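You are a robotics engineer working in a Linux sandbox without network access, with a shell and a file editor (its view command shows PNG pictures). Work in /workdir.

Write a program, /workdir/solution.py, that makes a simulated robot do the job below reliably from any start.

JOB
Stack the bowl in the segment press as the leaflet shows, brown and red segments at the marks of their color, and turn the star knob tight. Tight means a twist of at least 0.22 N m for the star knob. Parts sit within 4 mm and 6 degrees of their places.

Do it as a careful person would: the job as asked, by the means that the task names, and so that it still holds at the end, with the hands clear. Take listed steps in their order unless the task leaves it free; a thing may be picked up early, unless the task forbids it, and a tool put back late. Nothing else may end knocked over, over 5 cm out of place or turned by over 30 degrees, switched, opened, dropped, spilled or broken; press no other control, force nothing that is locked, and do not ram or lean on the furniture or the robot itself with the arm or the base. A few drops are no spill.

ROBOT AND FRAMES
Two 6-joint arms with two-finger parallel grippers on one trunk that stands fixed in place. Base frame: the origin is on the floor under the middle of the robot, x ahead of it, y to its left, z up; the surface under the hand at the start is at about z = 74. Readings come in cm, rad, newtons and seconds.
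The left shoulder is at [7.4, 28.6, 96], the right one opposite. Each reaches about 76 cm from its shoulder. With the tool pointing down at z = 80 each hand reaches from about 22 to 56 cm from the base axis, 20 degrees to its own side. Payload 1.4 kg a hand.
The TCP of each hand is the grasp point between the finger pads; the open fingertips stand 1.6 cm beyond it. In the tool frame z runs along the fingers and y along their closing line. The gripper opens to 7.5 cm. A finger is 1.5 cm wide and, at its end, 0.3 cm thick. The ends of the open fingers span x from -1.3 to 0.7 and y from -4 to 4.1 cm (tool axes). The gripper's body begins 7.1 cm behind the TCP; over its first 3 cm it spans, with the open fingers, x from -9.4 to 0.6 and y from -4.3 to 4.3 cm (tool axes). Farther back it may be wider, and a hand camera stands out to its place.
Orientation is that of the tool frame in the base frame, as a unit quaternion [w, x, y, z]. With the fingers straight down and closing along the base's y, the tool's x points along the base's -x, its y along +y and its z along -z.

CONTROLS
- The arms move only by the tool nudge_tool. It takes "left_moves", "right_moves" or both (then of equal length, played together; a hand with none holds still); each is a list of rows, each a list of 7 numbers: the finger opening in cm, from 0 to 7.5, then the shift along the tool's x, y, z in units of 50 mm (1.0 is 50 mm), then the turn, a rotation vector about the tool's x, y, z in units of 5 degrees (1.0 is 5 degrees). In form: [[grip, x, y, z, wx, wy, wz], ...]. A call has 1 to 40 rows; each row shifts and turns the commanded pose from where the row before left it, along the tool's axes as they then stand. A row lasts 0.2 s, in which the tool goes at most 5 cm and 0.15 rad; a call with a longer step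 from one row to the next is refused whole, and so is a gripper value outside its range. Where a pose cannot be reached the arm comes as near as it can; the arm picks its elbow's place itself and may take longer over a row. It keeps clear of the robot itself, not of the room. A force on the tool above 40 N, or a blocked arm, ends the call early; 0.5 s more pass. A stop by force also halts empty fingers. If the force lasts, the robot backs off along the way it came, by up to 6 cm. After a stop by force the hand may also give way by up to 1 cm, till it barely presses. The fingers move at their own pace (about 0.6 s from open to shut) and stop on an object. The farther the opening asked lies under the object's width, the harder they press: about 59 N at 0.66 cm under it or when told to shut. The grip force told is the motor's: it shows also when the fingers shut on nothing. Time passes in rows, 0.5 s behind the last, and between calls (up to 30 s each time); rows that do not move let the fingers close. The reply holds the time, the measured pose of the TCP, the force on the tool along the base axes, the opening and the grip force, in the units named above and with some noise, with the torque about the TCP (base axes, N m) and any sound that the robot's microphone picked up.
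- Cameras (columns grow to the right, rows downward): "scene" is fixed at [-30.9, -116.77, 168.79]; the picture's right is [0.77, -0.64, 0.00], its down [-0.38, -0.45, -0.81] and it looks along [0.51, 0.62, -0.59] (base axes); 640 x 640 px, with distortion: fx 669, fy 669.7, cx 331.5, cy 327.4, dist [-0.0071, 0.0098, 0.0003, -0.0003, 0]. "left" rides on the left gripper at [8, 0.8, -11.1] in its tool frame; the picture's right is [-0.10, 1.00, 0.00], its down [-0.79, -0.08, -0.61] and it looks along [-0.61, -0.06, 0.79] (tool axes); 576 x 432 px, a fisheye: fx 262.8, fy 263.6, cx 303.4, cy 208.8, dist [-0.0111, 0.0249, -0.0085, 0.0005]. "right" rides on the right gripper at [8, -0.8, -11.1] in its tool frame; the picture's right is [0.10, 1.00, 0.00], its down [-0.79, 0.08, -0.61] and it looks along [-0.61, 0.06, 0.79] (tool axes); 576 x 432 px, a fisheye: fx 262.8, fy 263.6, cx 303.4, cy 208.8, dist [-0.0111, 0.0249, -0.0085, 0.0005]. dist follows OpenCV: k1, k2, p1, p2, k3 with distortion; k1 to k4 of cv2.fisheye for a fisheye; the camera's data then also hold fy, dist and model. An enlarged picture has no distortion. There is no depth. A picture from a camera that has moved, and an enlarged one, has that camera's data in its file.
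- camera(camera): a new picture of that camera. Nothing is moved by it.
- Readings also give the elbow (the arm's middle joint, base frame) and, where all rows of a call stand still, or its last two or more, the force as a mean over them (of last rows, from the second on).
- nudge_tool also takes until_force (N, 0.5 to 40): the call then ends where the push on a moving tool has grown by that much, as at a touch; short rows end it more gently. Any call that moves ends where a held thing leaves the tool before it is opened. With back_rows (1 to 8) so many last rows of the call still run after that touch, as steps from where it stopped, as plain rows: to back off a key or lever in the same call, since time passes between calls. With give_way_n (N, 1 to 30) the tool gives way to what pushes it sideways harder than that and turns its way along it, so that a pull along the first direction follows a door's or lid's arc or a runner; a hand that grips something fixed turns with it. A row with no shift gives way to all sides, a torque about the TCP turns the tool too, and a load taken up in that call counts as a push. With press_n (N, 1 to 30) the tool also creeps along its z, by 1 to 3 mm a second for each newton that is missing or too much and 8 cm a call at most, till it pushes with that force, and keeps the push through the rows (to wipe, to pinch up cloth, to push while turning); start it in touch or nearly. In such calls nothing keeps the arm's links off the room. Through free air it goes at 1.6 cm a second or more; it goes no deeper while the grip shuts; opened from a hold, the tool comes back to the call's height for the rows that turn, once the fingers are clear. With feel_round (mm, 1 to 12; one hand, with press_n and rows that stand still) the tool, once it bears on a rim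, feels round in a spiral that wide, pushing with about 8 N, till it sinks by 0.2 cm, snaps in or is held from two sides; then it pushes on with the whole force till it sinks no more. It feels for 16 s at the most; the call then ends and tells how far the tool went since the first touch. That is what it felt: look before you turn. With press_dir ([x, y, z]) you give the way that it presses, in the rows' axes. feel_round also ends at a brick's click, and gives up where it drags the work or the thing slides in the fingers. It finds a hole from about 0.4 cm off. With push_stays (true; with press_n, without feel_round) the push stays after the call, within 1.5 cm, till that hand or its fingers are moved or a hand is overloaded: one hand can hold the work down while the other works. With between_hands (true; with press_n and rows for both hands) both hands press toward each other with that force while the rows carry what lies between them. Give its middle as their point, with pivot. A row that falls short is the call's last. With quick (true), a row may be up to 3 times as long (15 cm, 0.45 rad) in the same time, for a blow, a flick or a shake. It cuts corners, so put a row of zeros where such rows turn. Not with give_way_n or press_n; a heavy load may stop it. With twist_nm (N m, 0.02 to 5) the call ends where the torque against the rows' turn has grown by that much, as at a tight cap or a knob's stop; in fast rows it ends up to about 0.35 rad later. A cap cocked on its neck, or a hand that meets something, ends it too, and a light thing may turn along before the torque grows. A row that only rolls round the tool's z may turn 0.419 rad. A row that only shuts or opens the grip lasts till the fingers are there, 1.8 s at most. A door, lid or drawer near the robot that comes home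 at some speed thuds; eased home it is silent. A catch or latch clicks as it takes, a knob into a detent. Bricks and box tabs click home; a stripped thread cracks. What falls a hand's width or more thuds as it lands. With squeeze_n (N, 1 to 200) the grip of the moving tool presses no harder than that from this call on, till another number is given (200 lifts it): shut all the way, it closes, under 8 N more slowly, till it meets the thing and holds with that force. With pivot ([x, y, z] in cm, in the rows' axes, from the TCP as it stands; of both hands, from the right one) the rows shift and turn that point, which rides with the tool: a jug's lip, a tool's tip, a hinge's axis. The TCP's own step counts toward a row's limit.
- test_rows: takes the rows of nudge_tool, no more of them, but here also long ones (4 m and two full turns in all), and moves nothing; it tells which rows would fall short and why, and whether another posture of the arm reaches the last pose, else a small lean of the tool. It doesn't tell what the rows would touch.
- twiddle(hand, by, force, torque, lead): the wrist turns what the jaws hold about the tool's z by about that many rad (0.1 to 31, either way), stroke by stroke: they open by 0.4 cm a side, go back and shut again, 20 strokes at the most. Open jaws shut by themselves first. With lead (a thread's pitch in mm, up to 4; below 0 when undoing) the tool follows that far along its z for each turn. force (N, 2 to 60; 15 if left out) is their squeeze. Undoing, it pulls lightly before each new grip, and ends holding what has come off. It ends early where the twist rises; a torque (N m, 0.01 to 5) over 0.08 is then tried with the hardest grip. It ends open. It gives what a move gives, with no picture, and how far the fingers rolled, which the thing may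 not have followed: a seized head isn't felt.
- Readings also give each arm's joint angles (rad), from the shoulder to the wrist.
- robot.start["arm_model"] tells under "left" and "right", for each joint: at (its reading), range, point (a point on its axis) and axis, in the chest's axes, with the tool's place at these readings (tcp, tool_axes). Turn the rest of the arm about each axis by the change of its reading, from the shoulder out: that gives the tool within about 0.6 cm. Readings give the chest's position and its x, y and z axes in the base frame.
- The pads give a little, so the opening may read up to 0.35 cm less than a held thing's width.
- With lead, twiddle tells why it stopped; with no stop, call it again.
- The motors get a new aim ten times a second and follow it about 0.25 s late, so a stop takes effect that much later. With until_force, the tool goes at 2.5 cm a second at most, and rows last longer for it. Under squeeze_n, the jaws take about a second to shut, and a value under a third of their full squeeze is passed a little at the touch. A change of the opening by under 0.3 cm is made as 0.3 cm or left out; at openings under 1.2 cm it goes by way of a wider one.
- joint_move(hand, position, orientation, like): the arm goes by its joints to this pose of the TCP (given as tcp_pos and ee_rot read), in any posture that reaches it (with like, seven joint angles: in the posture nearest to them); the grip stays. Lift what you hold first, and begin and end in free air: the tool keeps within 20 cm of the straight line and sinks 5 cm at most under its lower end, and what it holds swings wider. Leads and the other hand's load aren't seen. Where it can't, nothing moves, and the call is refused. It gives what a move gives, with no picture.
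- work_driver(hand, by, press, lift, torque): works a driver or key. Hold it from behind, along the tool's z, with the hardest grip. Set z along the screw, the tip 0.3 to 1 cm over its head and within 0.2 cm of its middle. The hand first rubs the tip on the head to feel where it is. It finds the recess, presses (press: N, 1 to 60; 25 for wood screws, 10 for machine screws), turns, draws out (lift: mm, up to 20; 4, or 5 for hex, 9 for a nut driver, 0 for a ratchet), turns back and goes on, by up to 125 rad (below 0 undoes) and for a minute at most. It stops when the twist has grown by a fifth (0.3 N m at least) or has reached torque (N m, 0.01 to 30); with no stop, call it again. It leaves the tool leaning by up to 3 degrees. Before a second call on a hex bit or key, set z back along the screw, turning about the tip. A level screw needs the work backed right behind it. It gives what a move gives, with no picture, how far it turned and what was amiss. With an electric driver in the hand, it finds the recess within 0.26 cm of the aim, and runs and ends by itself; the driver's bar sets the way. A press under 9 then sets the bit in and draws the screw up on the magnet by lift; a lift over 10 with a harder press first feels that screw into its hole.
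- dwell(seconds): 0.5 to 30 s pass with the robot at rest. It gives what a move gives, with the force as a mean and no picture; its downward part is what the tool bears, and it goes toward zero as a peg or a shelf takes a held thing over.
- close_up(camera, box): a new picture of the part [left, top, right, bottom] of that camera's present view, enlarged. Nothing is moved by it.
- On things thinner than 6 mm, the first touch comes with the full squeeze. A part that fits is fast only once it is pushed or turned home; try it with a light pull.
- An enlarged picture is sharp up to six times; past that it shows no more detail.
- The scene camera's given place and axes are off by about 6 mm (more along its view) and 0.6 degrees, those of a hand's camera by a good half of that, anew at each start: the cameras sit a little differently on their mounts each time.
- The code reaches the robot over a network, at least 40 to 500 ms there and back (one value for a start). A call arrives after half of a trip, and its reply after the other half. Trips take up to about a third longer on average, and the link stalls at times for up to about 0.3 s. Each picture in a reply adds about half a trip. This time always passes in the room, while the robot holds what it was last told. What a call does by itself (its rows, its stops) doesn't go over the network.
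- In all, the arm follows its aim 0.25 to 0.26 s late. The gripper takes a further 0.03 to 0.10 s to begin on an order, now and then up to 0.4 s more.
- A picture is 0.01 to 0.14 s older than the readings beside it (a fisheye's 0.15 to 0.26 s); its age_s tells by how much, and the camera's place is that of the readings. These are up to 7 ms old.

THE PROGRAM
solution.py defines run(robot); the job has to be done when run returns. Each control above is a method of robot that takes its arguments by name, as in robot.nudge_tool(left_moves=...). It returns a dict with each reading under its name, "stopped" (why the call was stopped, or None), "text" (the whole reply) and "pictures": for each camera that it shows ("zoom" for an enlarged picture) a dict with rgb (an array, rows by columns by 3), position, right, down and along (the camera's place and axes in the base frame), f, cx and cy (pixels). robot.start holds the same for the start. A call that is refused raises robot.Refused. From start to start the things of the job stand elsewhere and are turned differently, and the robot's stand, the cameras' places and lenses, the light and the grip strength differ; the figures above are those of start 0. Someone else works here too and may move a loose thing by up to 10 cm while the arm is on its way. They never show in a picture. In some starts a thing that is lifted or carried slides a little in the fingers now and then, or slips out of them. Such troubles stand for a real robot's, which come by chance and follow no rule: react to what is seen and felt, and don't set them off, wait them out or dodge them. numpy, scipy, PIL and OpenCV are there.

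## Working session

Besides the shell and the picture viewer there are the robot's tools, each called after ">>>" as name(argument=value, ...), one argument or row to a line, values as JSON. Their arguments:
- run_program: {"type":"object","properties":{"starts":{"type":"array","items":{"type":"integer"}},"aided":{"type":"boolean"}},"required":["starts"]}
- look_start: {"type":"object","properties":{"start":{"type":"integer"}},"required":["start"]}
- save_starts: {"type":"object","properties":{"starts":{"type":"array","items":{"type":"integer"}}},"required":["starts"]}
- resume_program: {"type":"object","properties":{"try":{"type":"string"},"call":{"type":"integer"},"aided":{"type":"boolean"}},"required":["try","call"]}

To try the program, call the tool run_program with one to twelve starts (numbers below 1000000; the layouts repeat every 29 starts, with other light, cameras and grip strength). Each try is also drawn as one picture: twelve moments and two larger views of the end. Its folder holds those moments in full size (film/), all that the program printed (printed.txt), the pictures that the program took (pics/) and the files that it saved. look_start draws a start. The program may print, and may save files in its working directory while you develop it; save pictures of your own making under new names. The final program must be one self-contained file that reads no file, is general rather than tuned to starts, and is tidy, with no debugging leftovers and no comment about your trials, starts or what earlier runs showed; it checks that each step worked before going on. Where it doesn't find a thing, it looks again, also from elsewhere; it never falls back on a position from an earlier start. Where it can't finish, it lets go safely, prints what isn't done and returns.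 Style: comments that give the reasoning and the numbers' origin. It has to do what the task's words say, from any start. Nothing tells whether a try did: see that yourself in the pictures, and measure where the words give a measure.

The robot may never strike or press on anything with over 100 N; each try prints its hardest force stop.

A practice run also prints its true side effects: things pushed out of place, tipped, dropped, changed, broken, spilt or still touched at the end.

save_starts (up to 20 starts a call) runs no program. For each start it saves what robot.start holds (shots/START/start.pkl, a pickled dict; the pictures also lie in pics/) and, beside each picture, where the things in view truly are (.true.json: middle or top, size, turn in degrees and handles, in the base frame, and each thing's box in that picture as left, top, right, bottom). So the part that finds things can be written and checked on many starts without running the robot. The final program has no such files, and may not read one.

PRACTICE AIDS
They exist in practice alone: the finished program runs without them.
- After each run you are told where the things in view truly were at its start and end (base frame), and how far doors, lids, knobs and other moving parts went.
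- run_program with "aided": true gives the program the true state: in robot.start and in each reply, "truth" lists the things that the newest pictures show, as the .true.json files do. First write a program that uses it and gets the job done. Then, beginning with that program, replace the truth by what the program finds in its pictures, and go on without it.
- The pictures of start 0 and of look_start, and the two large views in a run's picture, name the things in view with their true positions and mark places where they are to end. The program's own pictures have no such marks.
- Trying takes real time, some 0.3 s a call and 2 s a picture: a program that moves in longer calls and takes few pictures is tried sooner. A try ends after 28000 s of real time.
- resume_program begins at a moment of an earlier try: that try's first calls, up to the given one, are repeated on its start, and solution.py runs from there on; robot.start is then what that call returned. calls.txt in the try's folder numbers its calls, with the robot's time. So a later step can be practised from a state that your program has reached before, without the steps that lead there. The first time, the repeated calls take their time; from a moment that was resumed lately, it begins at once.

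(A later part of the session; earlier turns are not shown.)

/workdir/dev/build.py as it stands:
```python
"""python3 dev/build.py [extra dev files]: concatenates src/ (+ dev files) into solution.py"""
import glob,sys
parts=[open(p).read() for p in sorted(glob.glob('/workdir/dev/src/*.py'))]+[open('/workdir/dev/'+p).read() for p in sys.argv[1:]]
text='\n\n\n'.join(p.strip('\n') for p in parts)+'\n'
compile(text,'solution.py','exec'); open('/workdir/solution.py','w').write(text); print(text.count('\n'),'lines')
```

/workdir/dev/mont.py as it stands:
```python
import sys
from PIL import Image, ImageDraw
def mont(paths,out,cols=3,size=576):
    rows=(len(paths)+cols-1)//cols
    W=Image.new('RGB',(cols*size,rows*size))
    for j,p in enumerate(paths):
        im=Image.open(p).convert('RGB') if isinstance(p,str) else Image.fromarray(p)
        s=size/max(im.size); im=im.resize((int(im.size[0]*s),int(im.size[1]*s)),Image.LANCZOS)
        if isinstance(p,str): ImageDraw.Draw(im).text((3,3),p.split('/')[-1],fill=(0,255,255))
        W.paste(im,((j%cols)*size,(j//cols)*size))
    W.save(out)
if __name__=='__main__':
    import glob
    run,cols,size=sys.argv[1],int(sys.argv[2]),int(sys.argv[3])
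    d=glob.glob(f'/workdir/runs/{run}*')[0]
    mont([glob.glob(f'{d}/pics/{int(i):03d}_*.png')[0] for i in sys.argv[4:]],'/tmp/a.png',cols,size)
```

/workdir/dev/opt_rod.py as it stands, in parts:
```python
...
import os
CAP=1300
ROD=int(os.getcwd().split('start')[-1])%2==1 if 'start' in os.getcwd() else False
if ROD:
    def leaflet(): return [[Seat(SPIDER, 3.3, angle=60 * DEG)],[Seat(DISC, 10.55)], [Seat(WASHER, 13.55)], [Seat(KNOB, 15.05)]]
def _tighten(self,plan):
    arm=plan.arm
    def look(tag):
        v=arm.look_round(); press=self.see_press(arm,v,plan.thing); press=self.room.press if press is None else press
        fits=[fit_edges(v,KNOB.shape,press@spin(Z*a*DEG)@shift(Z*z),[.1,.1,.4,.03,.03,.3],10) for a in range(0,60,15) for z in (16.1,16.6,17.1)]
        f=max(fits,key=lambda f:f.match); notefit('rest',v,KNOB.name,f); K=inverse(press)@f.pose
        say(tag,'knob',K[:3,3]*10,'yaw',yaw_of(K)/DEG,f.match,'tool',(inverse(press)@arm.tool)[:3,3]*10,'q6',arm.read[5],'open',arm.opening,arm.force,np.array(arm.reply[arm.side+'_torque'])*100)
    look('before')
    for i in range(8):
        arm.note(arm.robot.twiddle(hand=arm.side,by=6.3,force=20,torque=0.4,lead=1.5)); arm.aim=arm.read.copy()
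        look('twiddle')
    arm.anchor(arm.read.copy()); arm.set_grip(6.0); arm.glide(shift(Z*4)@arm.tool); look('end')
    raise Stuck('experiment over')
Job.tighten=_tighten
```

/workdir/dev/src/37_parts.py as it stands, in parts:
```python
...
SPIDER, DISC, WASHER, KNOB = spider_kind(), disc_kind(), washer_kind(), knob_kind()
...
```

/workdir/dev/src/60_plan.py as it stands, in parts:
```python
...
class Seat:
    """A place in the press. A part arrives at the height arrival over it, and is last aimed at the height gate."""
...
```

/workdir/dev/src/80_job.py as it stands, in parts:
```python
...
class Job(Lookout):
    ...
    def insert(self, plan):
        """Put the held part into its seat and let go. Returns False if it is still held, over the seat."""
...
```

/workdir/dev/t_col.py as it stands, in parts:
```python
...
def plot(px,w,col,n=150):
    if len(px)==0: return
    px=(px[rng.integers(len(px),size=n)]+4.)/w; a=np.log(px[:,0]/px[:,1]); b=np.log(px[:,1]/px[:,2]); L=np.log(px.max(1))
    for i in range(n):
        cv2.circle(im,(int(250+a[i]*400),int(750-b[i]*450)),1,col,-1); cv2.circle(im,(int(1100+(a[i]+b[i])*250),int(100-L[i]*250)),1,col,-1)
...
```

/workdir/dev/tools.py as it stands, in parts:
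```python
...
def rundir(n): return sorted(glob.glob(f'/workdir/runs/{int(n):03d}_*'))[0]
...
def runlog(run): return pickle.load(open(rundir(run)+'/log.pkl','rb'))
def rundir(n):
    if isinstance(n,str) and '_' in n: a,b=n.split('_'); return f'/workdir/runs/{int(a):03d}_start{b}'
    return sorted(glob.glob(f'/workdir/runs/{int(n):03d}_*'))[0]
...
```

View /tmp/b.png

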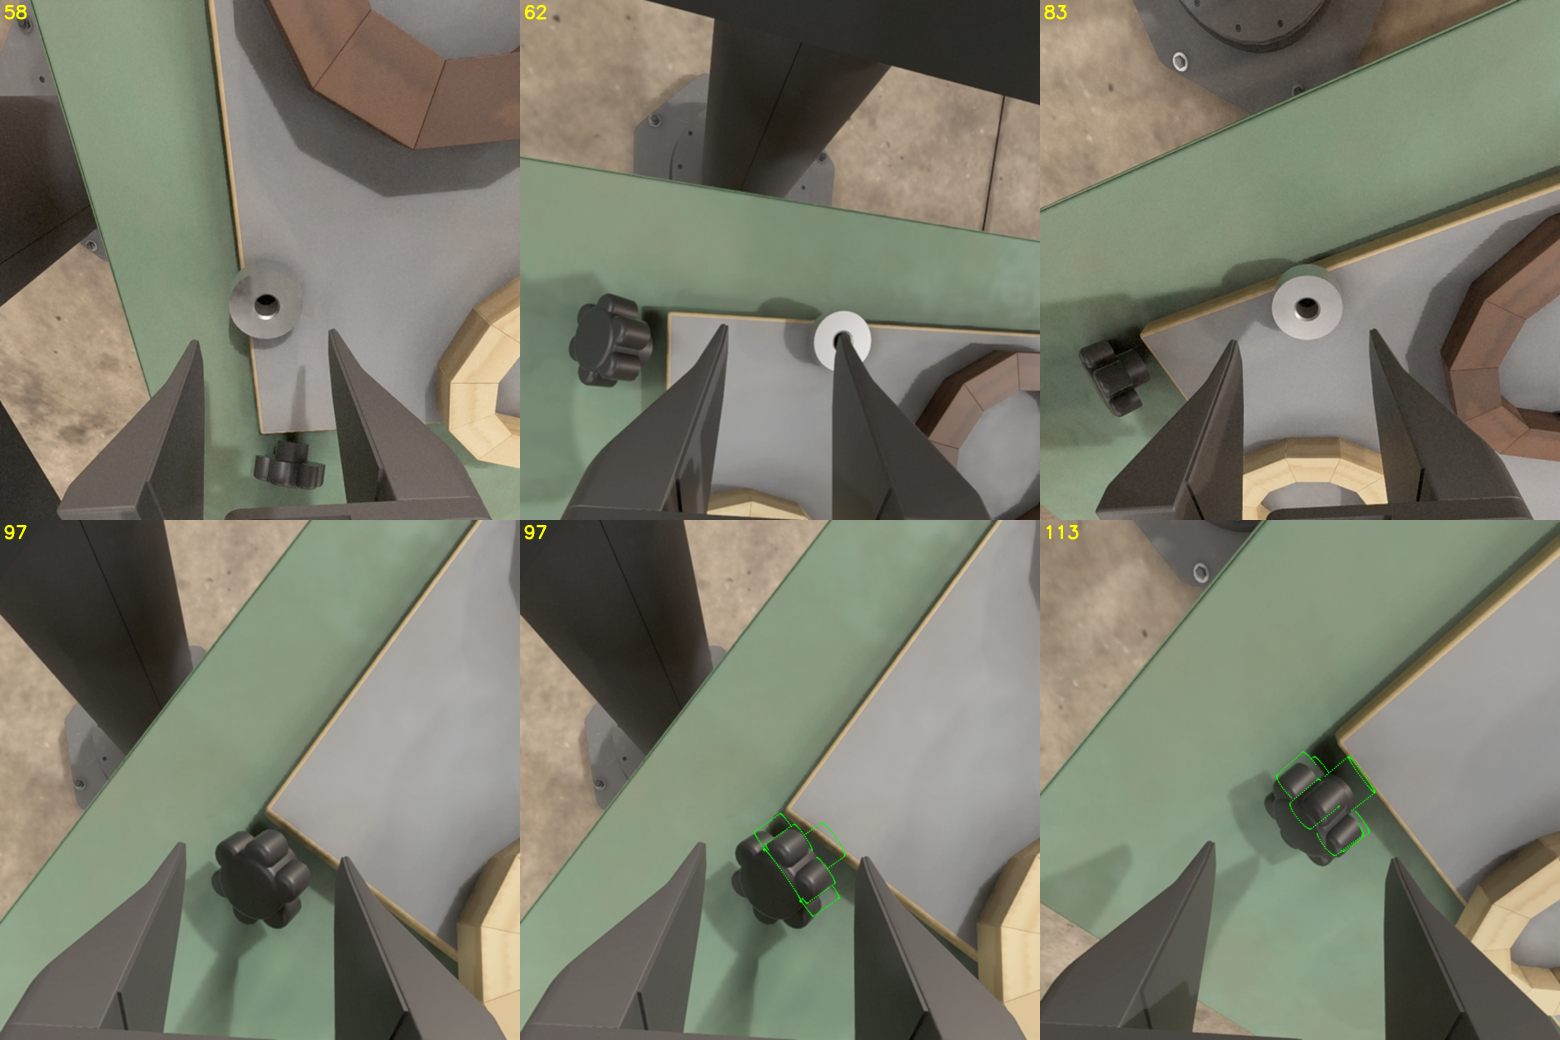

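View /tmp/c.png

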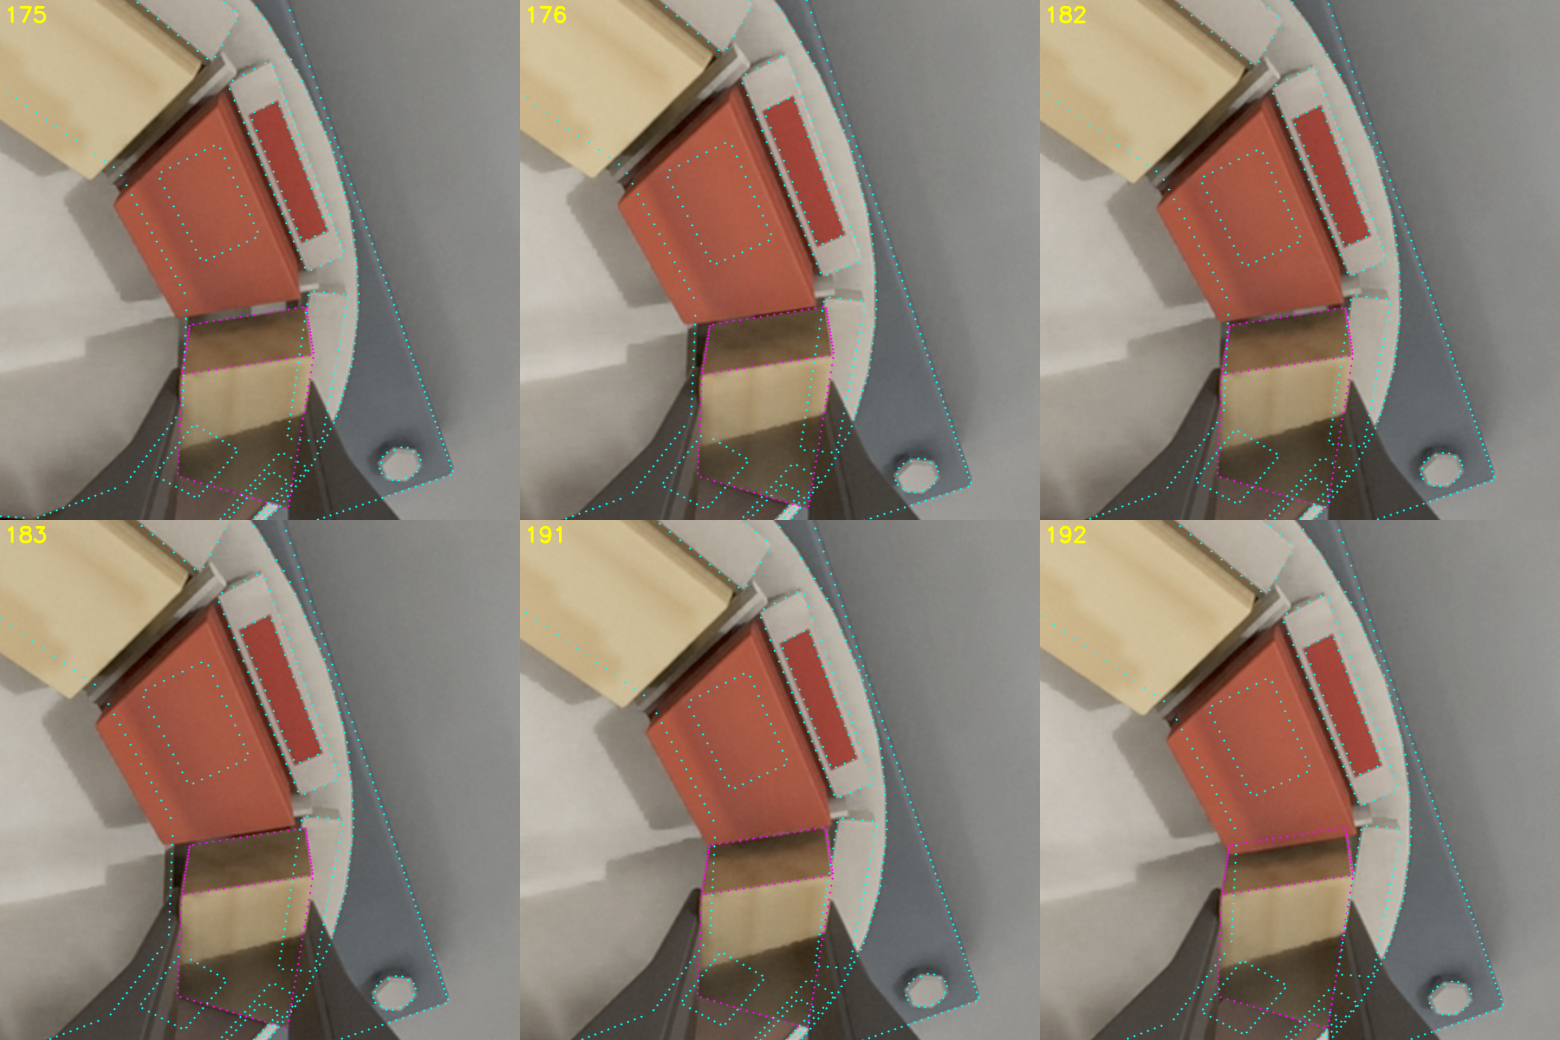

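```bash
cd /workdir/dev; cat tools.py | head -40; cat src/40_chain.py; sed -n 1,40p src/35_press.py; cat /tmp/l.py
```

```text
import glob, json, pickle, sys, os
import numpy as np, cv2
from PIL import Image
np.set_printoptions(suppress=True,linewidth=180,precision=3)
def rundir(n): return sorted(glob.glob(f'/workdir/runs/{int(n):03d}_*'))[0]
def loadpic(path):
    d=json.load(open(path[:-4]+'.json')); d={k:(np.array(v) if isinstance(v,list) else v) for k,v in d.items()}
    d['rgb']=np.array(Image.open(path).convert('RGB')); d['path']=path; return d
def pic(run,n): return loadpic(glob.glob(f'{rundir(run)}/pics/{n:03d}_*.png')[0])
def zooms(run): return [loadpic(p) for p in sorted(glob.glob(f'{rundir(run)}/pics/*_zoom.png'))]
def loadsrc(g,upto=99):
    for p in sorted(glob.glob('/workdir/dev/src/*.py')):
        if int(os.path.basename(p)[:2])<=upto: exec(compile(open(p).read(),p,'exec'),g)
from mont import mont
def truth_of(k):
    out={}
    for f in glob.glob(f'/workdir/shots/{k%29}/pics/*.true.json'):
        for t in json.load(open(f))['things']: out[(t['name'],tuple(t['centre']))]=t
    return list(out.values())
def runlog(run): return pickle.load(open(rundir(run)+'/log.pkl','rb'))
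def rundir(n):
    if isinstance(n,str) and '_' in n: a,b=n.split('_'); return f'/workdir/runs/{int(a):03d}_start{b}'
    return sorted(glob.glob(f'/workdir/runs/{int(n):03d}_*'))[0]
def zoompaths(run): return sorted(glob.glob(f'{rundir(run)}/pics/*_zoom.png'),key=lambda p:int(os.path.basename(p).split('_')[0]))
DATA=['9_7']+[f'10_{k}' for k in (3,8,14,15,17,23,25,28)]
def views_of(run,View,tag=None,side=None):
    z=zoompaths(run); out=[]
    for l in runlog(run):
        if l['what']=='view' and (tag is None or l['tag']==tag) and (side is None or l['side']==side):
            d=loadpic(z[l['zoom']]); v=View(d['rgb'],d['f'],[d['cx'],d['cy']],l['pose'],l.get('grey',np.full(3,140.))); v.log=l; out.append(v)
    return out
def gamma(im,g=.5): return (255*(im/255.)**g).astype(np.uint8)
# ---------------------------------------------------------------------------------------------
# Kinematics of one arm, from robot.start["arm_model"].
# ---------------------------------------------------------------------------------------------
JOINTS = [0, 1, 3, 4, 5, 6]  # the third of the seven readings belongs to no joint


def turns(axis, angles):
    """Rotation matrices about one axis, for many angles."""
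    K = np.cross(np.eye(3), axis)
    angles = np.asarray(angles)[..., None, None]
    return np.eye(3) + np.sin(angles) * K + (1 - np.cos(angles)) * (K @ K)


def angle_about(axis, a, b):
    return np.arctan2(np.cross(a, b) @ axis, (a * b).sum(-1) - (a @ axis) * (b @ axis))


def apply(matrices, vectors):
    return np.einsum("...ij,...j->...i", matrices, vectors)


class Chain:
    """Base turn, three parallel pitch joints, wrist yaw and roll."""

    def __init__(self, start, side):
        model = start["arm_model"][side]
        chest = pose(Rotation.from_matrix(np.array(start["chest axes"]).T).as_matrix(), start["chest position"])
        self.at = np.array(model["at"])[JOINTS]
        self.low, self.high = np.array(model["range"])[JOINTS].T
        self.points = carry(chest, np.array(model["point"])[JOINTS])
        self.axes = unit(np.array(model["axis"])[JOINTS]) @ chest[:3, :3].T
        self.tool = chest @ pose(Rotation.from_matrix(np.array(model["tool_axes"]).T).as_matrix(), model["tcp"])
        self.wrist = self.points[5] + self.axes[5] * ((self.points[4] - self.points[5]) @ self.axes[5])
        # The elbow stays bent by 20 degrees; nearer to straight, small steps would take large turns.
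        self.bend = angle_about(self.axes[1], self.points[2] - self.points[1], self.points[3] - self.points[2])
        self.low[2] = self.at[2] - self.bend + 20 * DEG

    def links(self, q):
        """The motion of each link from where the model has it."""
        T, out = np.eye(4), []
        for point, axis, angle in zip(self.points, self.axes, q - self.at):
            R = turn(axis * angle)
            T = T @ pose(R, point - R @ point)
            out.append(T)
        return out

    def forward(self, q):
        return self.links(q)[-1] @ self.tool

    def joint_points(self, q):
        return np.array([carry(T, p) for T, p in zip(self.links(q), self.points)])

    def balls(self, q):
        """The centres of balls of 4.5 cm radius that fill the forearm and the two wrist motors."""
        links, points = self.links(q), self.joint_points(q)
        motor = carry(links[3], self.points[4] + 3.3 * unit(self.points[4] - self.wrist))
        return np.vstack([np.linspace(points[2], points[3], 6), motor, carry(links[3], self.wrist)])

    def jacobian(self, q):
        links = self.links(q)
        axes = np.array([T[:3, :3] @ a for T, a in zip(links, self.axes)])
        levers = (links[-1] @ self.tool)[:3, 3] - [carry(T, p) for T, p in zip(links, self.points)]
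        return np.vstack([np.cross(axes, levers).T, axes.T])

    def backward(self, tools):
        """The joint angles (elbow up) for one or many tool poses; not a number beyond the arm's length."""
        (a1, n, _, _, a5, a6), (p1, p2, p3, p4, _, _) = self.axes, self.points
        motion = np.asarray(tools) @ inverse(self.tool)
        wrist = apply(motion[..., :3, :3], self.wrist) + motion[..., :3, 3]
        t1 = angle_about(a1, self.wrist - p1, wrist - p1)
        undo = turns(a1, -t1)
        rest = undo @ motion[..., :3, :3]
        roll_axis = rest @ a6
        way = np.sign(n @ np.cross(a5, a6))
        t5 = np.arcsin(np.clip(way * roll_axis @ n, -1, 1)) - np.arcsin(way * a6 @ n)
        pitch = angle_about(n, turns(a5, t5) @ a6, roll_axis)
        t6 = angle_about(a6, a5, turns(a5, -t5) @ turns(n, -pitch) @ rest @ a5)
        reach = p1 + apply(undo, wrist - p1) - turns(n, pitch) @ (self.wrist - p4) - p2
        upper, fore = p3 - p2, p4 - p3
        cosine = ((reach ** 2).sum(-1) - upper @ upper - fore @ fore) / (2 * norm(upper) * norm(fore))
        t3 = np.arccos(np.where(np.abs(cosine) < 1, cosine, np.nan)) - self.bend
        t2 = angle_about(n, upper + turns(n, t3) @ fore, reach)
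        q = self.at + np.stack([t1, t2, t3, pitch - t2 - t3, t5, t6], -1)
        middle = (self.low + self.high) / 2
        return middle + wrap(q - middle)

    def leeway(self, q):
        """How far the joints are from the nearest end of a range."""
        return np.nan_to_num(np.minimum(q - self.low, self.high - q).min(-1), nan=-9.0)

    def nearest(self, tool, q, leeway):
        """Joint angles within the ranges that bring the TCP to its place, with the least lean of the tool."""
        weight = np.array([1, 1, 1, 2, 2, 2.0])
        for _ in range(25):
            miss, J = weight * gap(self.forward(q), tool), weight[:, None] * self.jacobian(q)
            pull = J.T @ miss
            J[:, ((q <= self.low + leeway) & (pull < 0)) | ((q >= self.high - leeway) & (pull > 0))] = 0
            step = np.linalg.solve(J.T @ J + 0.5 * np.eye(6), J.T @ miss)
            q = np.clip(q + step * min(1, 0.3 / max(np.abs(step).max(), 1e-9)), self.low + leeway, self.high - leeway)
            if np.abs(step).max() < 1e-3:
                break
        return q


# ---------------------------------------------------------------------------------------------
# The press. Its origin is on the board under the rod, its x points at a red mark. The sizes of
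# the press and of the parts are measured from enlarged pictures of them.
# ---------------------------------------------------------------------------------------------
TABLE, BOARD = 74.0, 75.5
BASE_TOP, FLOOR, BOSS_TOP, FENCE_TOP, DIVIDER_TOP, ROD_TOP = 1.96, 2.6, 3.0, 3.21, 3.5, 15.8
POCKETS = 30 * DEG * np.arange(12)  # marks alternate with plain pockets: red, plain, brown, plain
FLOOR_MARK, FENCE_MARK = rectangle(5.96, 7.34, -1.0, 1.0), rectangle(8.18, 8.74, -1.3, 1.3)


def press_shape():
    base, plate, rod = rectangle(-9.5, 9.5, -9.5, 9.5), regular(9.39, 36), regular(0.487, 16)
    boss, fence = regular(5.38 / np.cos(15 * DEG), 12, 15 * DEG), rectangle(8.02, 8.89, -1.93, 1.93)
    edges = painted(base, BASE_TOP) + painted(plate, FLOOR) + painted(boss, BOSS_TOP)
    edges += [e for e in prism_edges(rod, BOSS_TOP + 0.3, ROD_TOP - 1.0) if e[4]]
    solids = [prism_corners(base, 0, BASE_TOP), prism_corners(regular(9.39, 12), BASE_TOP, FLOOR),
              prism_corners(boss, FLOOR, BOSS_TOP), prism_corners(regular(0.487, 8), BOSS_TOP, ROD_TOP)]
    for number, angle in enumerate(POCKETS):
        T = spin(Z * angle)
        edges += placed(T, painted(fence, FENCE_TOP))
        solids.append(carry(T, prism_corners(fence, FLOOR, FENCE_TOP)))
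        solids.append(carry(T @ spin(Z * 15 * DEG), box(5.45, 8.55, -0.1, 0.1, FLOOR, DIVIDER_TOP - 0.05)))
        if number % 2 == 0:
            edges += placed(T, painted(FLOOR_MARK, FLOOR + 0.01) + painted(FENCE_MARK, FENCE_TOP + 0.01))
    for x, y in rectangle(-8.25, 8.25, -8.25, 8.25):
        edges += placed(shift([x, y, 0]), painted(regular(0.6, 6), 2.36))
    return Shape(edges, solids)


PRESS = press_shape()


def from_above(views, level, corner, cells, cell):
    """The views laid onto a level plane, rows along x and columns along y, and which cells they cover."""
    rows, columns = np.mgrid[:cells[0], :cells[1]]
    points = np.stack([corner[0] + cell * rows, corner[1] + cell * columns, np.full(rows.shape, level)], -1)
    picture, seen = np.zeros(points.shape, np.float32), np.zeros(rows.shape, bool)
    for view in views:
        pixels = view.project(points).astype(np.float32)
        shown = view.shows(pixels) & ~seen
import sys; sys.path.insert(0,'/workdir/dev')
from tools import *
np.set_printoptions(precision=1)
L=runlog(sys.argv[1]); a,b=float(sys.argv[2]),float(sys.argv[3])
for l in L:
    if l['what']=='play' and a<=l['t']<=b:
        B=l['before']
        print(f"{l['t']:6.1f}",l['side'][0],len(l['aims']),'daim',(l['aim']-B['aim'])*1000,'dread',(l['read']-B['read'])*1000,'lag',(l['aim']-l['read'])*1000,l['stopped'] or '')
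```

```bash
cd /workdir/dev; cat > /tmp/m.py <<'E'
import sys; sys.path.insert(0,'/workdir/dev')
from tools import *
np.set_printoptions(suppress=True,linewidth=200,precision=1)
run,t0,t1=sys.argv[1],float(sys.argv[2]),float(sys.argv[3])
for l in runlog(run):
    if l['what']=='play' and t0<l['t']<t1 and l['mode']:
        b=l['before']; e=l['errors']; q=l['read']+e[:6]-e[9:]*(l['aim']-l['read'])
        m=l['mode']
        print(f"{l['t']:.1f}",len(l['aims']),'want',(m['goal']-m['start'])*1000,'daim',(l['aim']-b['aim'])*1000,'dread',(l['read']-b['read'])*1000,'err',(q-m['goal'])*1000,'lag',(l['aim']-l['read'])*1000)
E
python3 /tmp/m.py 13_4 972 1042 | sed 's/  */ /g'
```

```text
974.5 7 want [ 1.7 25.7 53.6 -83.3 3.9 0.6] daim [ 24.4 93.8 45.8 -73.3 34.5 0. ] dread [ 11.3 25.9 59.2 -78.8 10.2 -3.2] err [ 4.9 -3.3 5.8 4.1 3.8 -4.1] lag [ 3.6 26.7 13. -27. 11.9 -7. ]
976.7 3 want [ 0. 8.9 0. -16.1 3.2 5.1] daim [ 0. 7.9 0. -14.9 4.4 28.7] dread [ 0.9 10.5 0.9 -13.8 3.8 3.3] err [ 1.3 1.7 1. 2.5 0.5 -3.9] lag [ 2.7 24.2 12. -28.2 12.4 18.4]
979.0 3 want [ 0. 6.3 0. -8.5 0. 3.2] daim [ 0. 6.9 0. -7.7 0. 2. ] dread [ 1.6 6.3 0.2 -5.5 1.7 1.6] err [ 2.2 -0.1 0.2 3.2 1.9 -1.6] lag [ 1.1 24.7 11.8 -30.4 10.7 18.8]
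981.2 3 want [ 0. 5.8 0. -7. 3. 3.4] daim [ 0. 5.8 0. -6.1 5.1 2.9] dread [-0.1 4.3 1.4 -9. 2.1 7.7] err [-0.2 -1.6 1.4 -2.2 -1.2 4.7] lag [ 1.2 26.2 10.4 -27.5 13.7 14. ]
984.1 6 want [ 0. 12.7 0. -7.7 0. -5.4] daim [ 0. 12.2 0. -8.4 -0.4 -33.9] dread [ 0.5 13.2 0.5 -13.7 -0. -9.7] err [ 0.6 0.6 0.5 -6.4 -0. -2.5] lag [ 0.7 25.3 10. -22.2 13.3 -10.2]
985.9 4 want [ 0. 0. 21.3 -24.7 0. 0. ] daim [ 0. 0. 26.1 -31.1 -0. 0. ] dread [ 0.3 5.5 0.3 -10.2 0.4 -1.7] err [ 0.4 5.7 -21.4 16.2 0.5 -1.8] lag [ 0.5 19.9 35.8 -43.1 12.9 -8.5]
987.4 3 want [ 0. 0. 22. -21.3 0. 0. ] daim [ 0. 0. 0.6 -5.1 0. 0. ] dread [0. 0. 0. 0. 0. 0.] err [ 0. 0. -22. 21.7 0. 0. ] lag [ 0.5 19.9 36.4 -48.2 12.9 -8.5]
989.0 3 want [ 0. 0. 22. -21.6 0. 0. ] daim [ 0. 0. -0.1 0.1 0. 0. ] dread [0. 0. 0. 0. 0. 0.] err [ 0. 0. -22. 21.6 0. 0. ] lag [ 0.5 19.9 36.4 -48.1 12.9 -8.5]
992.4 9 want [ -5.2 -65.2 -56.6 126.8 -9.8 3.9] daim [ -17.5 -123. -111.8 197.7 -40.6 29.4] dread [ -7.6 -67.3 -54.9 126.4 -12.1 4.6] err [ 1.3 0.7 2.5 -6. 0.6 -1.1] lag [ -9.4 -35.8 -20.5 23.2 -15.6 16.4]
995.7 8 want [ -3.8 23.3 49.7 -75.4 -1.3 -2.8] daim [ -3.4 87.8 85.3 -130.8 -1.2 -33.9] dread [ -2.5 26.8 50.7 -78.6 -1.7 -8.4] err [ 1.6 0.5 0.6 1. -0.5 -3.6] lag [-10.2 25.2 14.1 -29.1 -15. -9.2]
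998.0 3 want [ 0. 8.7 0. -9.4 0. 0. ] daim [ 0.5 8.9 0. -9.1 0. 0. ] dread [-0.2 11.8 -1.5 -8.6 -1.1 -0.2] err [-0.5 3.3 -1.5 0.8 -1.2 -0.3] lag [ -9.5 22.2 15.6 -29.5 -14. -8.9]
1000.2 3 want [ 0. 6.8 0. -4.7 0. 3. ] daim [ 0. 7.8 -1.3 -4.5 0. 30. ] dread [-1.6 6.5 2. -5.1 -2.1 6.3] err [-2.1 -0.4 2.1 -0.4 -2.3 1.4] lag [ -8. 23.6 12.2 -28.9 -11.9 14.8]
1002.5 3 want [ 0. 5.9 0. -6.2 0. 0. ] daim [ 0. 5.8 0. -6.3 0. 0. ] dread [ 0.1 9.7 1.1 -5.3 1.3 0.5] err [0.2 3.9 1.1 1. 1.4 0.6] lag [ -8.1 19.8 11.1 -30. -13.2 14.2]
1004.9 4 want [ 0. -4.4 0. -1.9 0. 0. ] daim [ 0. -62.5 0. -1.6 0. 0. ] dread [-0.5 -3.3 -2.2 -0.6 1.5 1.4] err [-0.7 3.9 -2.2 1.3 1.6 1.5] lag [ -7.6 -39.4 13.3 -30.9 -14.6 12.8]
1007.4 4 want [ 0. 0. 20.6 -29.5 0. 0. ] daim [ 0. 1.2 21.5 -29.2 0. 0. ] dread [ 0.3 1.1 -0. -18.3 -1.1 0.3] err [ 0.4 1.1 -20.8 12.1 -1.2 0.3] lag [ -7.8 -39.4 34.9 -41.8 -13.5 12.5]
1009.1 4 want [ 0. 0. 22.6 -15.9 0. -5.2] daim [ 0. 1. 1.7 -3.8 0. -29.6] dread [ -0.4 -2.5 20.3 -21.6 -2.5 -8.6] err [-0.6 -2.6 -2. -7.2 -2.7 -1.8] lag [ -7.4 -35.9 16.3 -23.9 -11.1 -8.5]
1010.7 3 want [ 0. 0. 21.6 -18.8 0. 0. ] daim [ 0. 0. 19.6 -25.9 0. 0. ] dread [ 0.1 -1.1 9.6 -15.6 -0.3 -1.9] err [ 0.1 -1.2 -12.2 3.9 -0.3 -2. ] lag [ -7.5 -34.8 26.3 -34.2 -10.8 -6.6]
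1013.4 9 want [ 0. 10.5 5.1 0. 3.2 5.9] daim [ 0. 68.8 -7. 3.9 29.7 29.3] dread [ 0.6 4.9 0.3 -0.3 4.1 4.5] err [ 0.8 -8.8 -4.8 -0.6 -1.6 -3.3] lag [ -8.1 29.1 19. -30. 14.8 18.3]
1016.9 9 want [ 2.2 -55.3 -78.5 152.9 4.7 6.4] daim [ 19.7 -126. -117.7 208.4 3.1 3. ] dread [ 5.5 -63.1 -77.6 157.9 1.2 5.5] err [-1.8 -4.7 1.4 1. -3.7 -0.6] lag [ 6. -33.7 -21.2 20.6 16.7 15.7]
1020.2 8 want [ -2. 31.9 48.4 -79.2 0.7 -2.5] daim [ -23.8 89. 84.2 -134.4 -1.1 -30.4] dread [ -8.2 31.3 45.4 -88. 4.5 -6.3] err [-0.4 -3.5 -3.4 -5.1 4.4 -1.9] lag [ -9.6 24. 17.7 -25.9 11.1 -8.4]
1022.4 3 want [ 0. 17.1 0. 0. -6.3 0. ] daim [ 0. 16.1 -1. 0. -35.2 0. ] dread [-0.6 18. -0.5 -0.1 -6. -2.4] err [-0.8 1. -0.5 -0.1 3.3 -2.6] lag [ -9.1 22.2 17.1 -25.8 -18.1 -6. ]
1024.7 3 want [ 0. 0. 12.6 -17.7 -6.9 0. ] daim [ 0. 0. 12.2 -19.3 -5.9 0. ] dread [-0.2 2.9 -0.3 -6.1 -9.6 -0.2] err [ -0.3 3. -13. 12.6 -3. -0.2] lag [ -8.8 19.4 29.5 -39. -14.5 -5.8]
1027.0 3 want [ 0. 0. 18.8 -22.5 0. -2.7] daim [ 0. 0. 14.9 -14. 0. -6.1] dread [ 0.1 1.6 12.4 -12.2 -1. 0.1] err [ 0.1 1.6 -6.4 10.4 -1.2 3.3] lag [ -8.9 17.8 32. -40.7 -13.4 -12. ]
1029.3 3 want [ 0. 2.8 0. -4. 0. -2.4] daim [ 0. 7.7 -4.6 6.4 0. -1.4] dread [-0.5 1.5 9. -7.1 -2.1 -2.5] err [-0.7 -1.5 9.2 -4.2 -2.3 -0.2] lag [ -8.4 23.9 18.4 -27.1 -11.3 -10.9]
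1032.2 6 want [ 0. -4.5 0. -4.5 4.9 4.2] daim [ 0. -66.3 0. -5.8 34.7 32.8] dread [-1.3 -4.6 1.7 -3.5 8.6 2.6] err [-1.8 2.9 1.7 1.2 1.1 -4. ] lag [ -7.1 -37.8 16.8 -29.4 14.7 19.3]
1034.4 3 want [ 0. -4.5 0. -2.3 0. 4.5] daim [ 0. -3.7 0. -1.9 0. 3.3] dread [ 0. 0.2 -1.7 2.2 1.9 6. ] err [ 0. 5. -1.7 4.8 2.2 1.6] lag [ -7.1 -41.6 18.5 -33.5 12.8 16.6]
1036.9 4 want [ 0. 0. 19.7 -32. 0. 0. ] daim [ 0. 1.5 28.8 -29.3 0. 0. ] dread [ 0.6 0.9 14.8 -19.8 0.2 0.9] err [ 0.8 0.8 -5. 12.9 0.2 1. ] lag [ -7.7 -41. 32.4 -43. 12.6 15.7]
1039.8 10 want [ 0. 12.4 0. -15.2 0. -3.7] daim [ 0. 80. -5. -2.3 0. -32.5] dread [-0.8 1.6 4.6 -5.6 -2.8 -4.7] err [ -1.1 -14.7 4.8 9.3 -3.1 1.2] lag [ -6.9 37.4 22.8 -39.7 15.4 -12.1]
1041.4 3 want [ 0. 12.4 0. -14.2 1.5 0. ] daim [ 0. -2.3 0. -4.9 1.1 1.2] dread [ 0.9 -0.9 1. -0.8 2.8 0.9] err [ 1.2 -13.2 1. 13.7 1.4 0.8] lag [ -7.8 35.9 21.8 -43.7 13.7 -11.7]
```

```bash
cd /workdir/dev; cat > /tmp/m2.py <<'E'
import sys; sys.path.insert(0,'/workdir/dev')
from tools import *
import matplotlib; matplotlib.use('Agg'); import matplotlib.pyplot as plt
R=[]
for run in ['13_0','13_2','13_4','13_1','13_5','13_9']:
  for l in runlog(run):
    if l['what']=='play' and l['mode'] and l['mode']['free'] and l['mode']['n']==1 and np.abs(l['mode']['goal']-l['mode']['start']).max()<.06:
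        b=l['before']; e=l['errors']; q=l['read']+e[:6]-e[9:]*(l['aim']-l['read']); m=l['mode']
        R.append(np.array([m['goal']-m['start'],l['aim']-b['aim'],l['read']-b['read'],q-m['goal'],l['aim']-l['read'],b['aim']-b['read']])*1000)
R=np.array(R); print(R.shape)
f,ax=plt.subplots(2,6,figsize=(22,9))
for j in range(6):
    w,da,dr,err,lag,lag0=R[:,:,j].T; rev=np.sign(w)*np.sign(lag0)<0; still=np.abs(w)<.8
    for m,c in((still,'k'),(rev&~still,'r'),(~rev&~still,'b')):
        ax[0,j].plot(w[m],err[m],c+'.',ms=4); ax[1,j].plot(lag0[m],lag[m],c+'.',ms=4); print(j,c,m.sum(),err[m].std().round(1),end=' | ')
    print(); ax[0,j].grid(); ax[1,j].grid()
plt.tight_layout(); plt.savefig('/tmp/b.png',dpi=72)
E
python3 /tmp/m2.py
```

```text
Traceback (most recent call last):
  File "/tmp/m2.py", line 3, in <module>
    import matplotlib; matplotlib.use('Agg'); import matplotlib.pyplot as plt
    ^^^^^^^^^^^^^^^^^
ModuleNotFoundError: No module named 'matplotlib'
```

```bash
cd /workdir/dev; cat >> tools.py <<'E'
def scatter(panels,cols,size=300,out='/tmp/a.png'):
    """panels: (title,[(x,y,rgb),..],xlim,ylim)"""
    ims=[]
    for title,sets,xl,yl in panels:
        im=np.full((size,size,3),255,np.uint8); px=lambda x,y:(int((x-xl[0])/(xl[1]-xl[0])*size),int(size-(y-yl[0])/(yl[1]-yl[0])*size))
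        for lim,ax in((xl,0),(yl,1)):
            st=10**np.floor(np.log10((lim[1]-lim[0])/2.5)); st*=5 if (lim[1]-lim[0])/st>15 else 1
            for v in np.arange(np.ceil(lim[0]/st)*st,lim[1],st):
                a,b=(px(v,yl[0]),px(v,yl[1])) if ax==0 else (px(xl[0],v),px(xl[1],v)); cv2.line(im,a,b,(120,)*3 if abs(v)<1e-9 else (225,)*3); cv2.putText(im,f'{v:g}',(a[0]+1,a[1]-2),0,.33,(90,90,90))
        for x,y,c in sets:
            for p in zip(x,y): cv2.circle(im,px(*p),2,c,-1)
        cv2.putText(im,title,(30,14),0,.5,(0,120,0)); ims.append(np.pad(im,((1,1),(1,1),(0,0))))
    ims+=[np.zeros_like(ims[0])]*(-len(ims)%cols)
    Image.fromarray(np.vstack([np.hstack(ims[i:i+cols]) for i in range(0,len(ims),cols)])).save(out)
E
cat > /tmp/m2.py <<'E'
import sys; sys.path.insert(0,'/workdir/dev')
from tools import *
R=[]
for run in ['13_0','13_2','13_4','13_1','13_5','13_9']:
  for l in runlog(run):
    if l['what']=='play' and l['mode'] and l['mode']['free'] and l['mode']['n']==1 and np.abs(l['mode']['goal']-l['mode']['start']).max()<.06:
        b=l['before']; e=l['errors']; q=l['read']+e[:6]-e[9:]*(l['aim']-l['read']); m=l['mode']
        R.append(np.array([m['goal']-m['start'],l['aim']-b['aim'],l['read']-b['read'],q-m['goal'],l['aim']-l['read'],b['aim']-b['read']])*1000)
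R=np.array(R); print(R.shape); P=[];Q=[]
for j in range(6):
    w,da,dr,err,lag,lag0=R[:,:,j].T; rev=np.sign(w)*np.sign(lag0)<0; still=np.abs(w)<.8
    S=((still,(0,0,0)),(rev&~still,(255,0,0)),(~rev&~still,(0,0,255)))
    P.append((f'J{j+1} want/err',[(w[m],err[m],c) for m,c in S],(-35,35),(-20,20))); Q.append((f'J{j+1} lag0/lag',[(lag0[m],lag[m],c) for m,c in S],(-50,50),(-50,50)))
    print(j,[(int(m.sum()),float(err[m].std().round(1))) for m,c in S])
scatter(P+Q,4,380,'/tmp/b.png')
E
python3 /tmp/m2.py
```

```text
(506, 6, 6)
0 [(418, 1.5), (16, 2.8), (72, 3.3)]
1 [(210, 2.2), (60, 5.2), (236, 8.7)]
2 [(341, 2.8), (37, 8.8), (128, 9.6)]
3 [(97, 3.5), (44, 5.4), (365, 8.4)]
4 [(239, 1.8), (82, 3.1), (185, 4.0)]
5 [(274, 2.4), (104, 3.7), (128, 3.4)]
```

View /tmp/b.png

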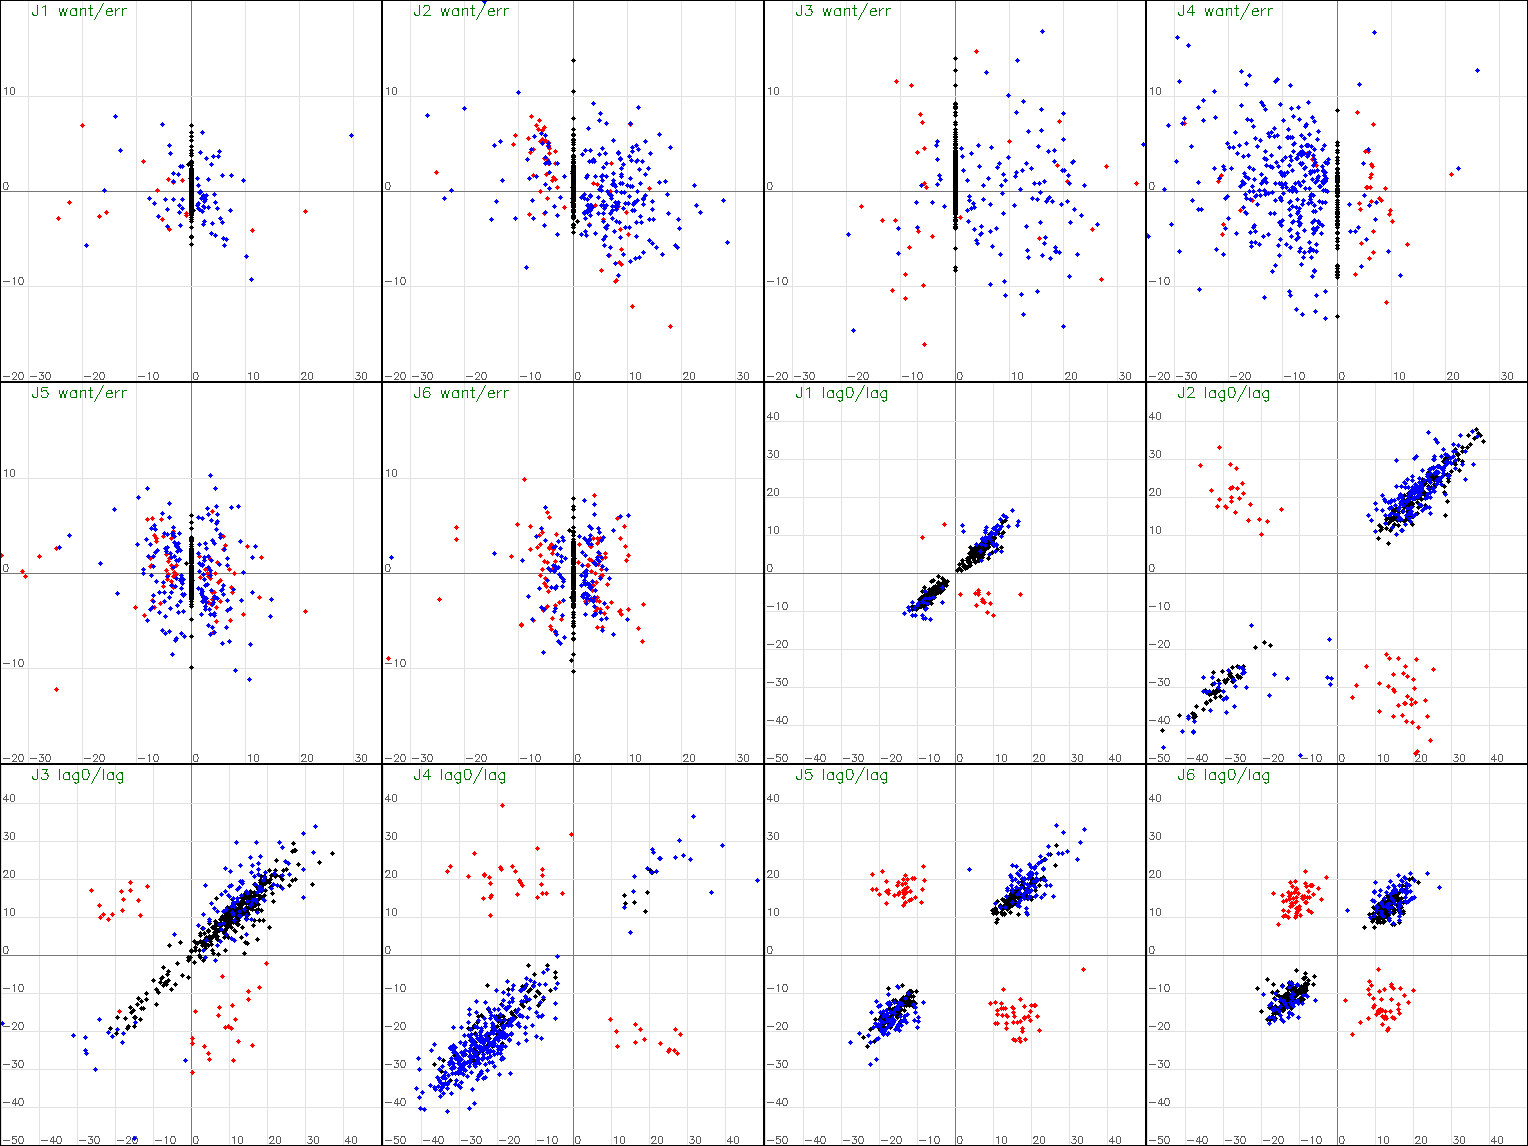

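```bash
cd /workdir/runs/013_start4; ls; tail -5 calls.txt | cut -c1-400; cd /workdir/dev; cat > /tmp/m3.py <<'E'
import sys; sys.path.insert(0,'/workdir/dev')
from tools import *
np.set_printoptions(precision=2)
s=pickle.load(open('/workdir/runs/013_start4/start.pkl','rb'))
for k in s:
    if k.startswith('right'): print(k,s[k])
R=[];S=[]
for run in ['13_0','13_2','13_4','13_1','13_5','13_9']:
  for l in runlog(run):
    if l['what']=='play':
        b=l['before']
        if not l['mode'] : S.append([l['aim']-b['aim'],l['read']-b['read'],b['aim']-b['read']])
        elif l['mode']['free'] and l['mode']['n']==1 and np.abs(l['mode']['goal']-l['mode']['start']).max()<.06:
            R.append([l['aim']-b['aim'],l['read']-b['read'],b['aim']-b['read']])
R=np.array(R)*1000;S=np.array(S)*1000
print('grip calls',len(S),np.median(np.abs(S[:,1]),0))
for j in range(6):
    m=np.abs(R[:,0,j])<.3; x=R[m,1,j]*np.sign(R[m,2,j]); print(j,m.sum(),np.percentile(x,[2,10,25,50,75,90,98]))
m=(np.abs(R[:,0,[0,2,4,5]])<.3).all(1); print(m.sum()); print(np.corrcoef((R[m,1]-R[m,0]).T))
print(R[m,1][:25]-R[m,0][:25])
E
python3 /tmp/m3.py
```

```text
calls.txt
film
film.png
log.pkl
pics
printed.txt
solution.py
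start.pkl
state_136.pkl
state_171.pkl
state_188.pkl
state_220.pkl
state_236.pkl
state_271.pkl
state_286.pkl
state_313.pkl
state_342.pkl
state_367.pkl
state_400.pkl
state_425.pkl
state_45.pkl
state_456.pkl
state_472.pkl
state_93.pkl
trace.txt
534 1041.4 s nudge_tool
535 1041.8 s close_up
536 1044.8 s nudge_tool
537 1045.3 s close_up
538 1048.1 s nudge_tool
right_tcp_pos [35.07, -26.02, 97.85]
right_ee_rot [0.01, -0.003, 1.0, -0.006]
right_force [0.4, -0.6, -0.2]
right_torque [0.01, -0.01, 0.01]
right_opening 7.49
right_gripper_force 0.3
right_joint angles [0.127, 0.23, 0.0, 1.571, 1.323, 1.587, 0.12]
right_elbow [14.01, -29.0, 121.69]
grip calls 142 [0.54 1.23 1.58 1.75 1.33 0.95]
0 369 [-1.2  -0.64 -0.21  0.24  0.79  1.42  2.71]
1 159 [-2.04 -1.32 -0.75  0.19  1.1   2.77  5.59]
2 298 [-3.73 -1.77 -0.78  0.32  1.75  3.64  8.05]
3 81 [-4.11 -1.85 -0.92  0.41  2.53  4.99  8.13]
4 192 [-2.34 -1.45 -0.56  0.12  1.37  2.21  3.56]
5 218 [-2.21 -1.38 -0.35  0.29  1.5   2.6   5.7 ]
38
[[ 1.   -0.08  0.04 -0.06  0.52  0.66]
 [-0.08  1.   -0.5  -0.22  0.44 -0.12]
 [ 0.04 -0.5   1.   -0.16 -0.16  0.13]
 [-0.06 -0.22 -0.16  1.   -0.03 -0.06]
 [ 0.52  0.44 -0.16 -0.03  1.    0.51]
 [ 0.66 -0.12  0.13 -0.06  0.51  1.  ]]
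[[-1.05  4.13  1.94 -2.14 -1.83 -2.54]
 [-0.38 -2.33  3.03 -5.08  0.39 -0.39]
 [ 0.92  1.65 -2.66  8.18 -0.66  0.82]
 [-0.67 -5.84 -2.92 -2.35 -1.03 -0.68]
 [-0.41  0.27  0.64 -0.95 -5.85 -2.34]
 [ 0.19  1.2  -1.5  14.73 -0.    0.19]
 [ 0.37  2.1  -1.4   7.87 -0.57 -0.18]
 [ 0.24  0.2   0.25 -3.72 -0.39  2.96]
 [ 0.16  0.48  0.21 -0.07  0.   -0.  ]
 [-0.17  0.33  2.62  0.62  0.39 -0.18]
 [ 0.21  2.84 -1.13  2.45  0.14  0.2 ]
 [ 0.12 -1.79  0.49 -0.53  0.    0.12]
 [-0.24  3.23 -1.25 -0.5  -1.53 -2.14]
 [-0.32  9.3  -0.45 -3.14 -0.   -0.32]
 [ 0.27 -0.47 -0.31  0.07  0.   -2.18]
 [ 0.   -0.17  0.   -0.26  0.    0.  ]
 [-0.77  0.06  0.04 -0.75 -1.92 -2.68]
 [ 0.57 54.97 -1.09  1.26  2.47  2.32]
 [-1.07  1.52  1.98 -3.24 -1.53 -1.06]
 [-0.58 -0.14  1.82  7.1  -0.96 -0.11]
 [-0.56 -0.51  0.99 -1.53 -0.47  0.76]
 [ 0.31  2.21 -0.69  9.17  0.    0.31]
 [ 0.18  0.    0.52 -1.01  0.    0.18]
 [ 2.04 -1.06  1.57 -1.65  2.3   1.96]
 [-1.1  61.99 -1.67 -0.41  1.68 -1.16]]
```

```bash
cd /workdir/dev; cat > resume.py <<'E'
"""python3 resume.py RUN CALL -> res_data.py (put before hook.py in build)"""
import sys,zlib; from tools import *
d=rundir(sys.argv[1]); call=int(sys.argv[2]); s=pickle.load(open(d+'/start.pkl','rb'))
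for p in s['pictures'].values(): p['rgb']=np.zeros_like(p['rgb'])
s.pop('truth',None)
z=lambda b:repr(zlib.compress(b,9))
open('/workdir/dev/res_data.py','w').write(f"import zlib\nRESUME=dict(state=zlib.decompress({z(open(f'{d}/state_{call}.pkl','rb').read())}),start=zlib.decompress({z(pickle.dumps(s))}),call={call})\n")
print(os.path.basename(d),call,os.path.getsize('/workdir/dev/res_data.py'))
E
python3 resume.py 13_5 145
python3 - <<'E'
import re
p='/workdir/dev/opt_rod.py'; s=open(p).read()
s=s.replace("[Seat(KNOB, 15.05)]","[Seat(KNOB, 15.6)]").replace("ROD=int(os.getcwd().split('start')[-1])%2==1 if 'start' in os.getcwd() else False","ROD=True").replace("CAP=1300","CAP=700")
s=s.replace("""        look('twiddle')
""","""        look('twiddle')
        if i>=5: break
""")
open(p,'w').write(s)
E
python3 build.py opt_rod.py res_data.py hook.py; sed -n 143,147p ../runs/013_start5/calls.txt; head -3 ../runs/013_start5/calls.txt
```

```text
013_start5 145 3034799
2291 lines
143 287.9 s nudge_tool
144 290.6 s nudge_tool
145 290.9 s close_up
146 296.7 s nudge_tool
147 297.1 s close_up
1 0.9 s joint_move
2 1.9 s joint_move
3 3.2 s nudge_tool
```

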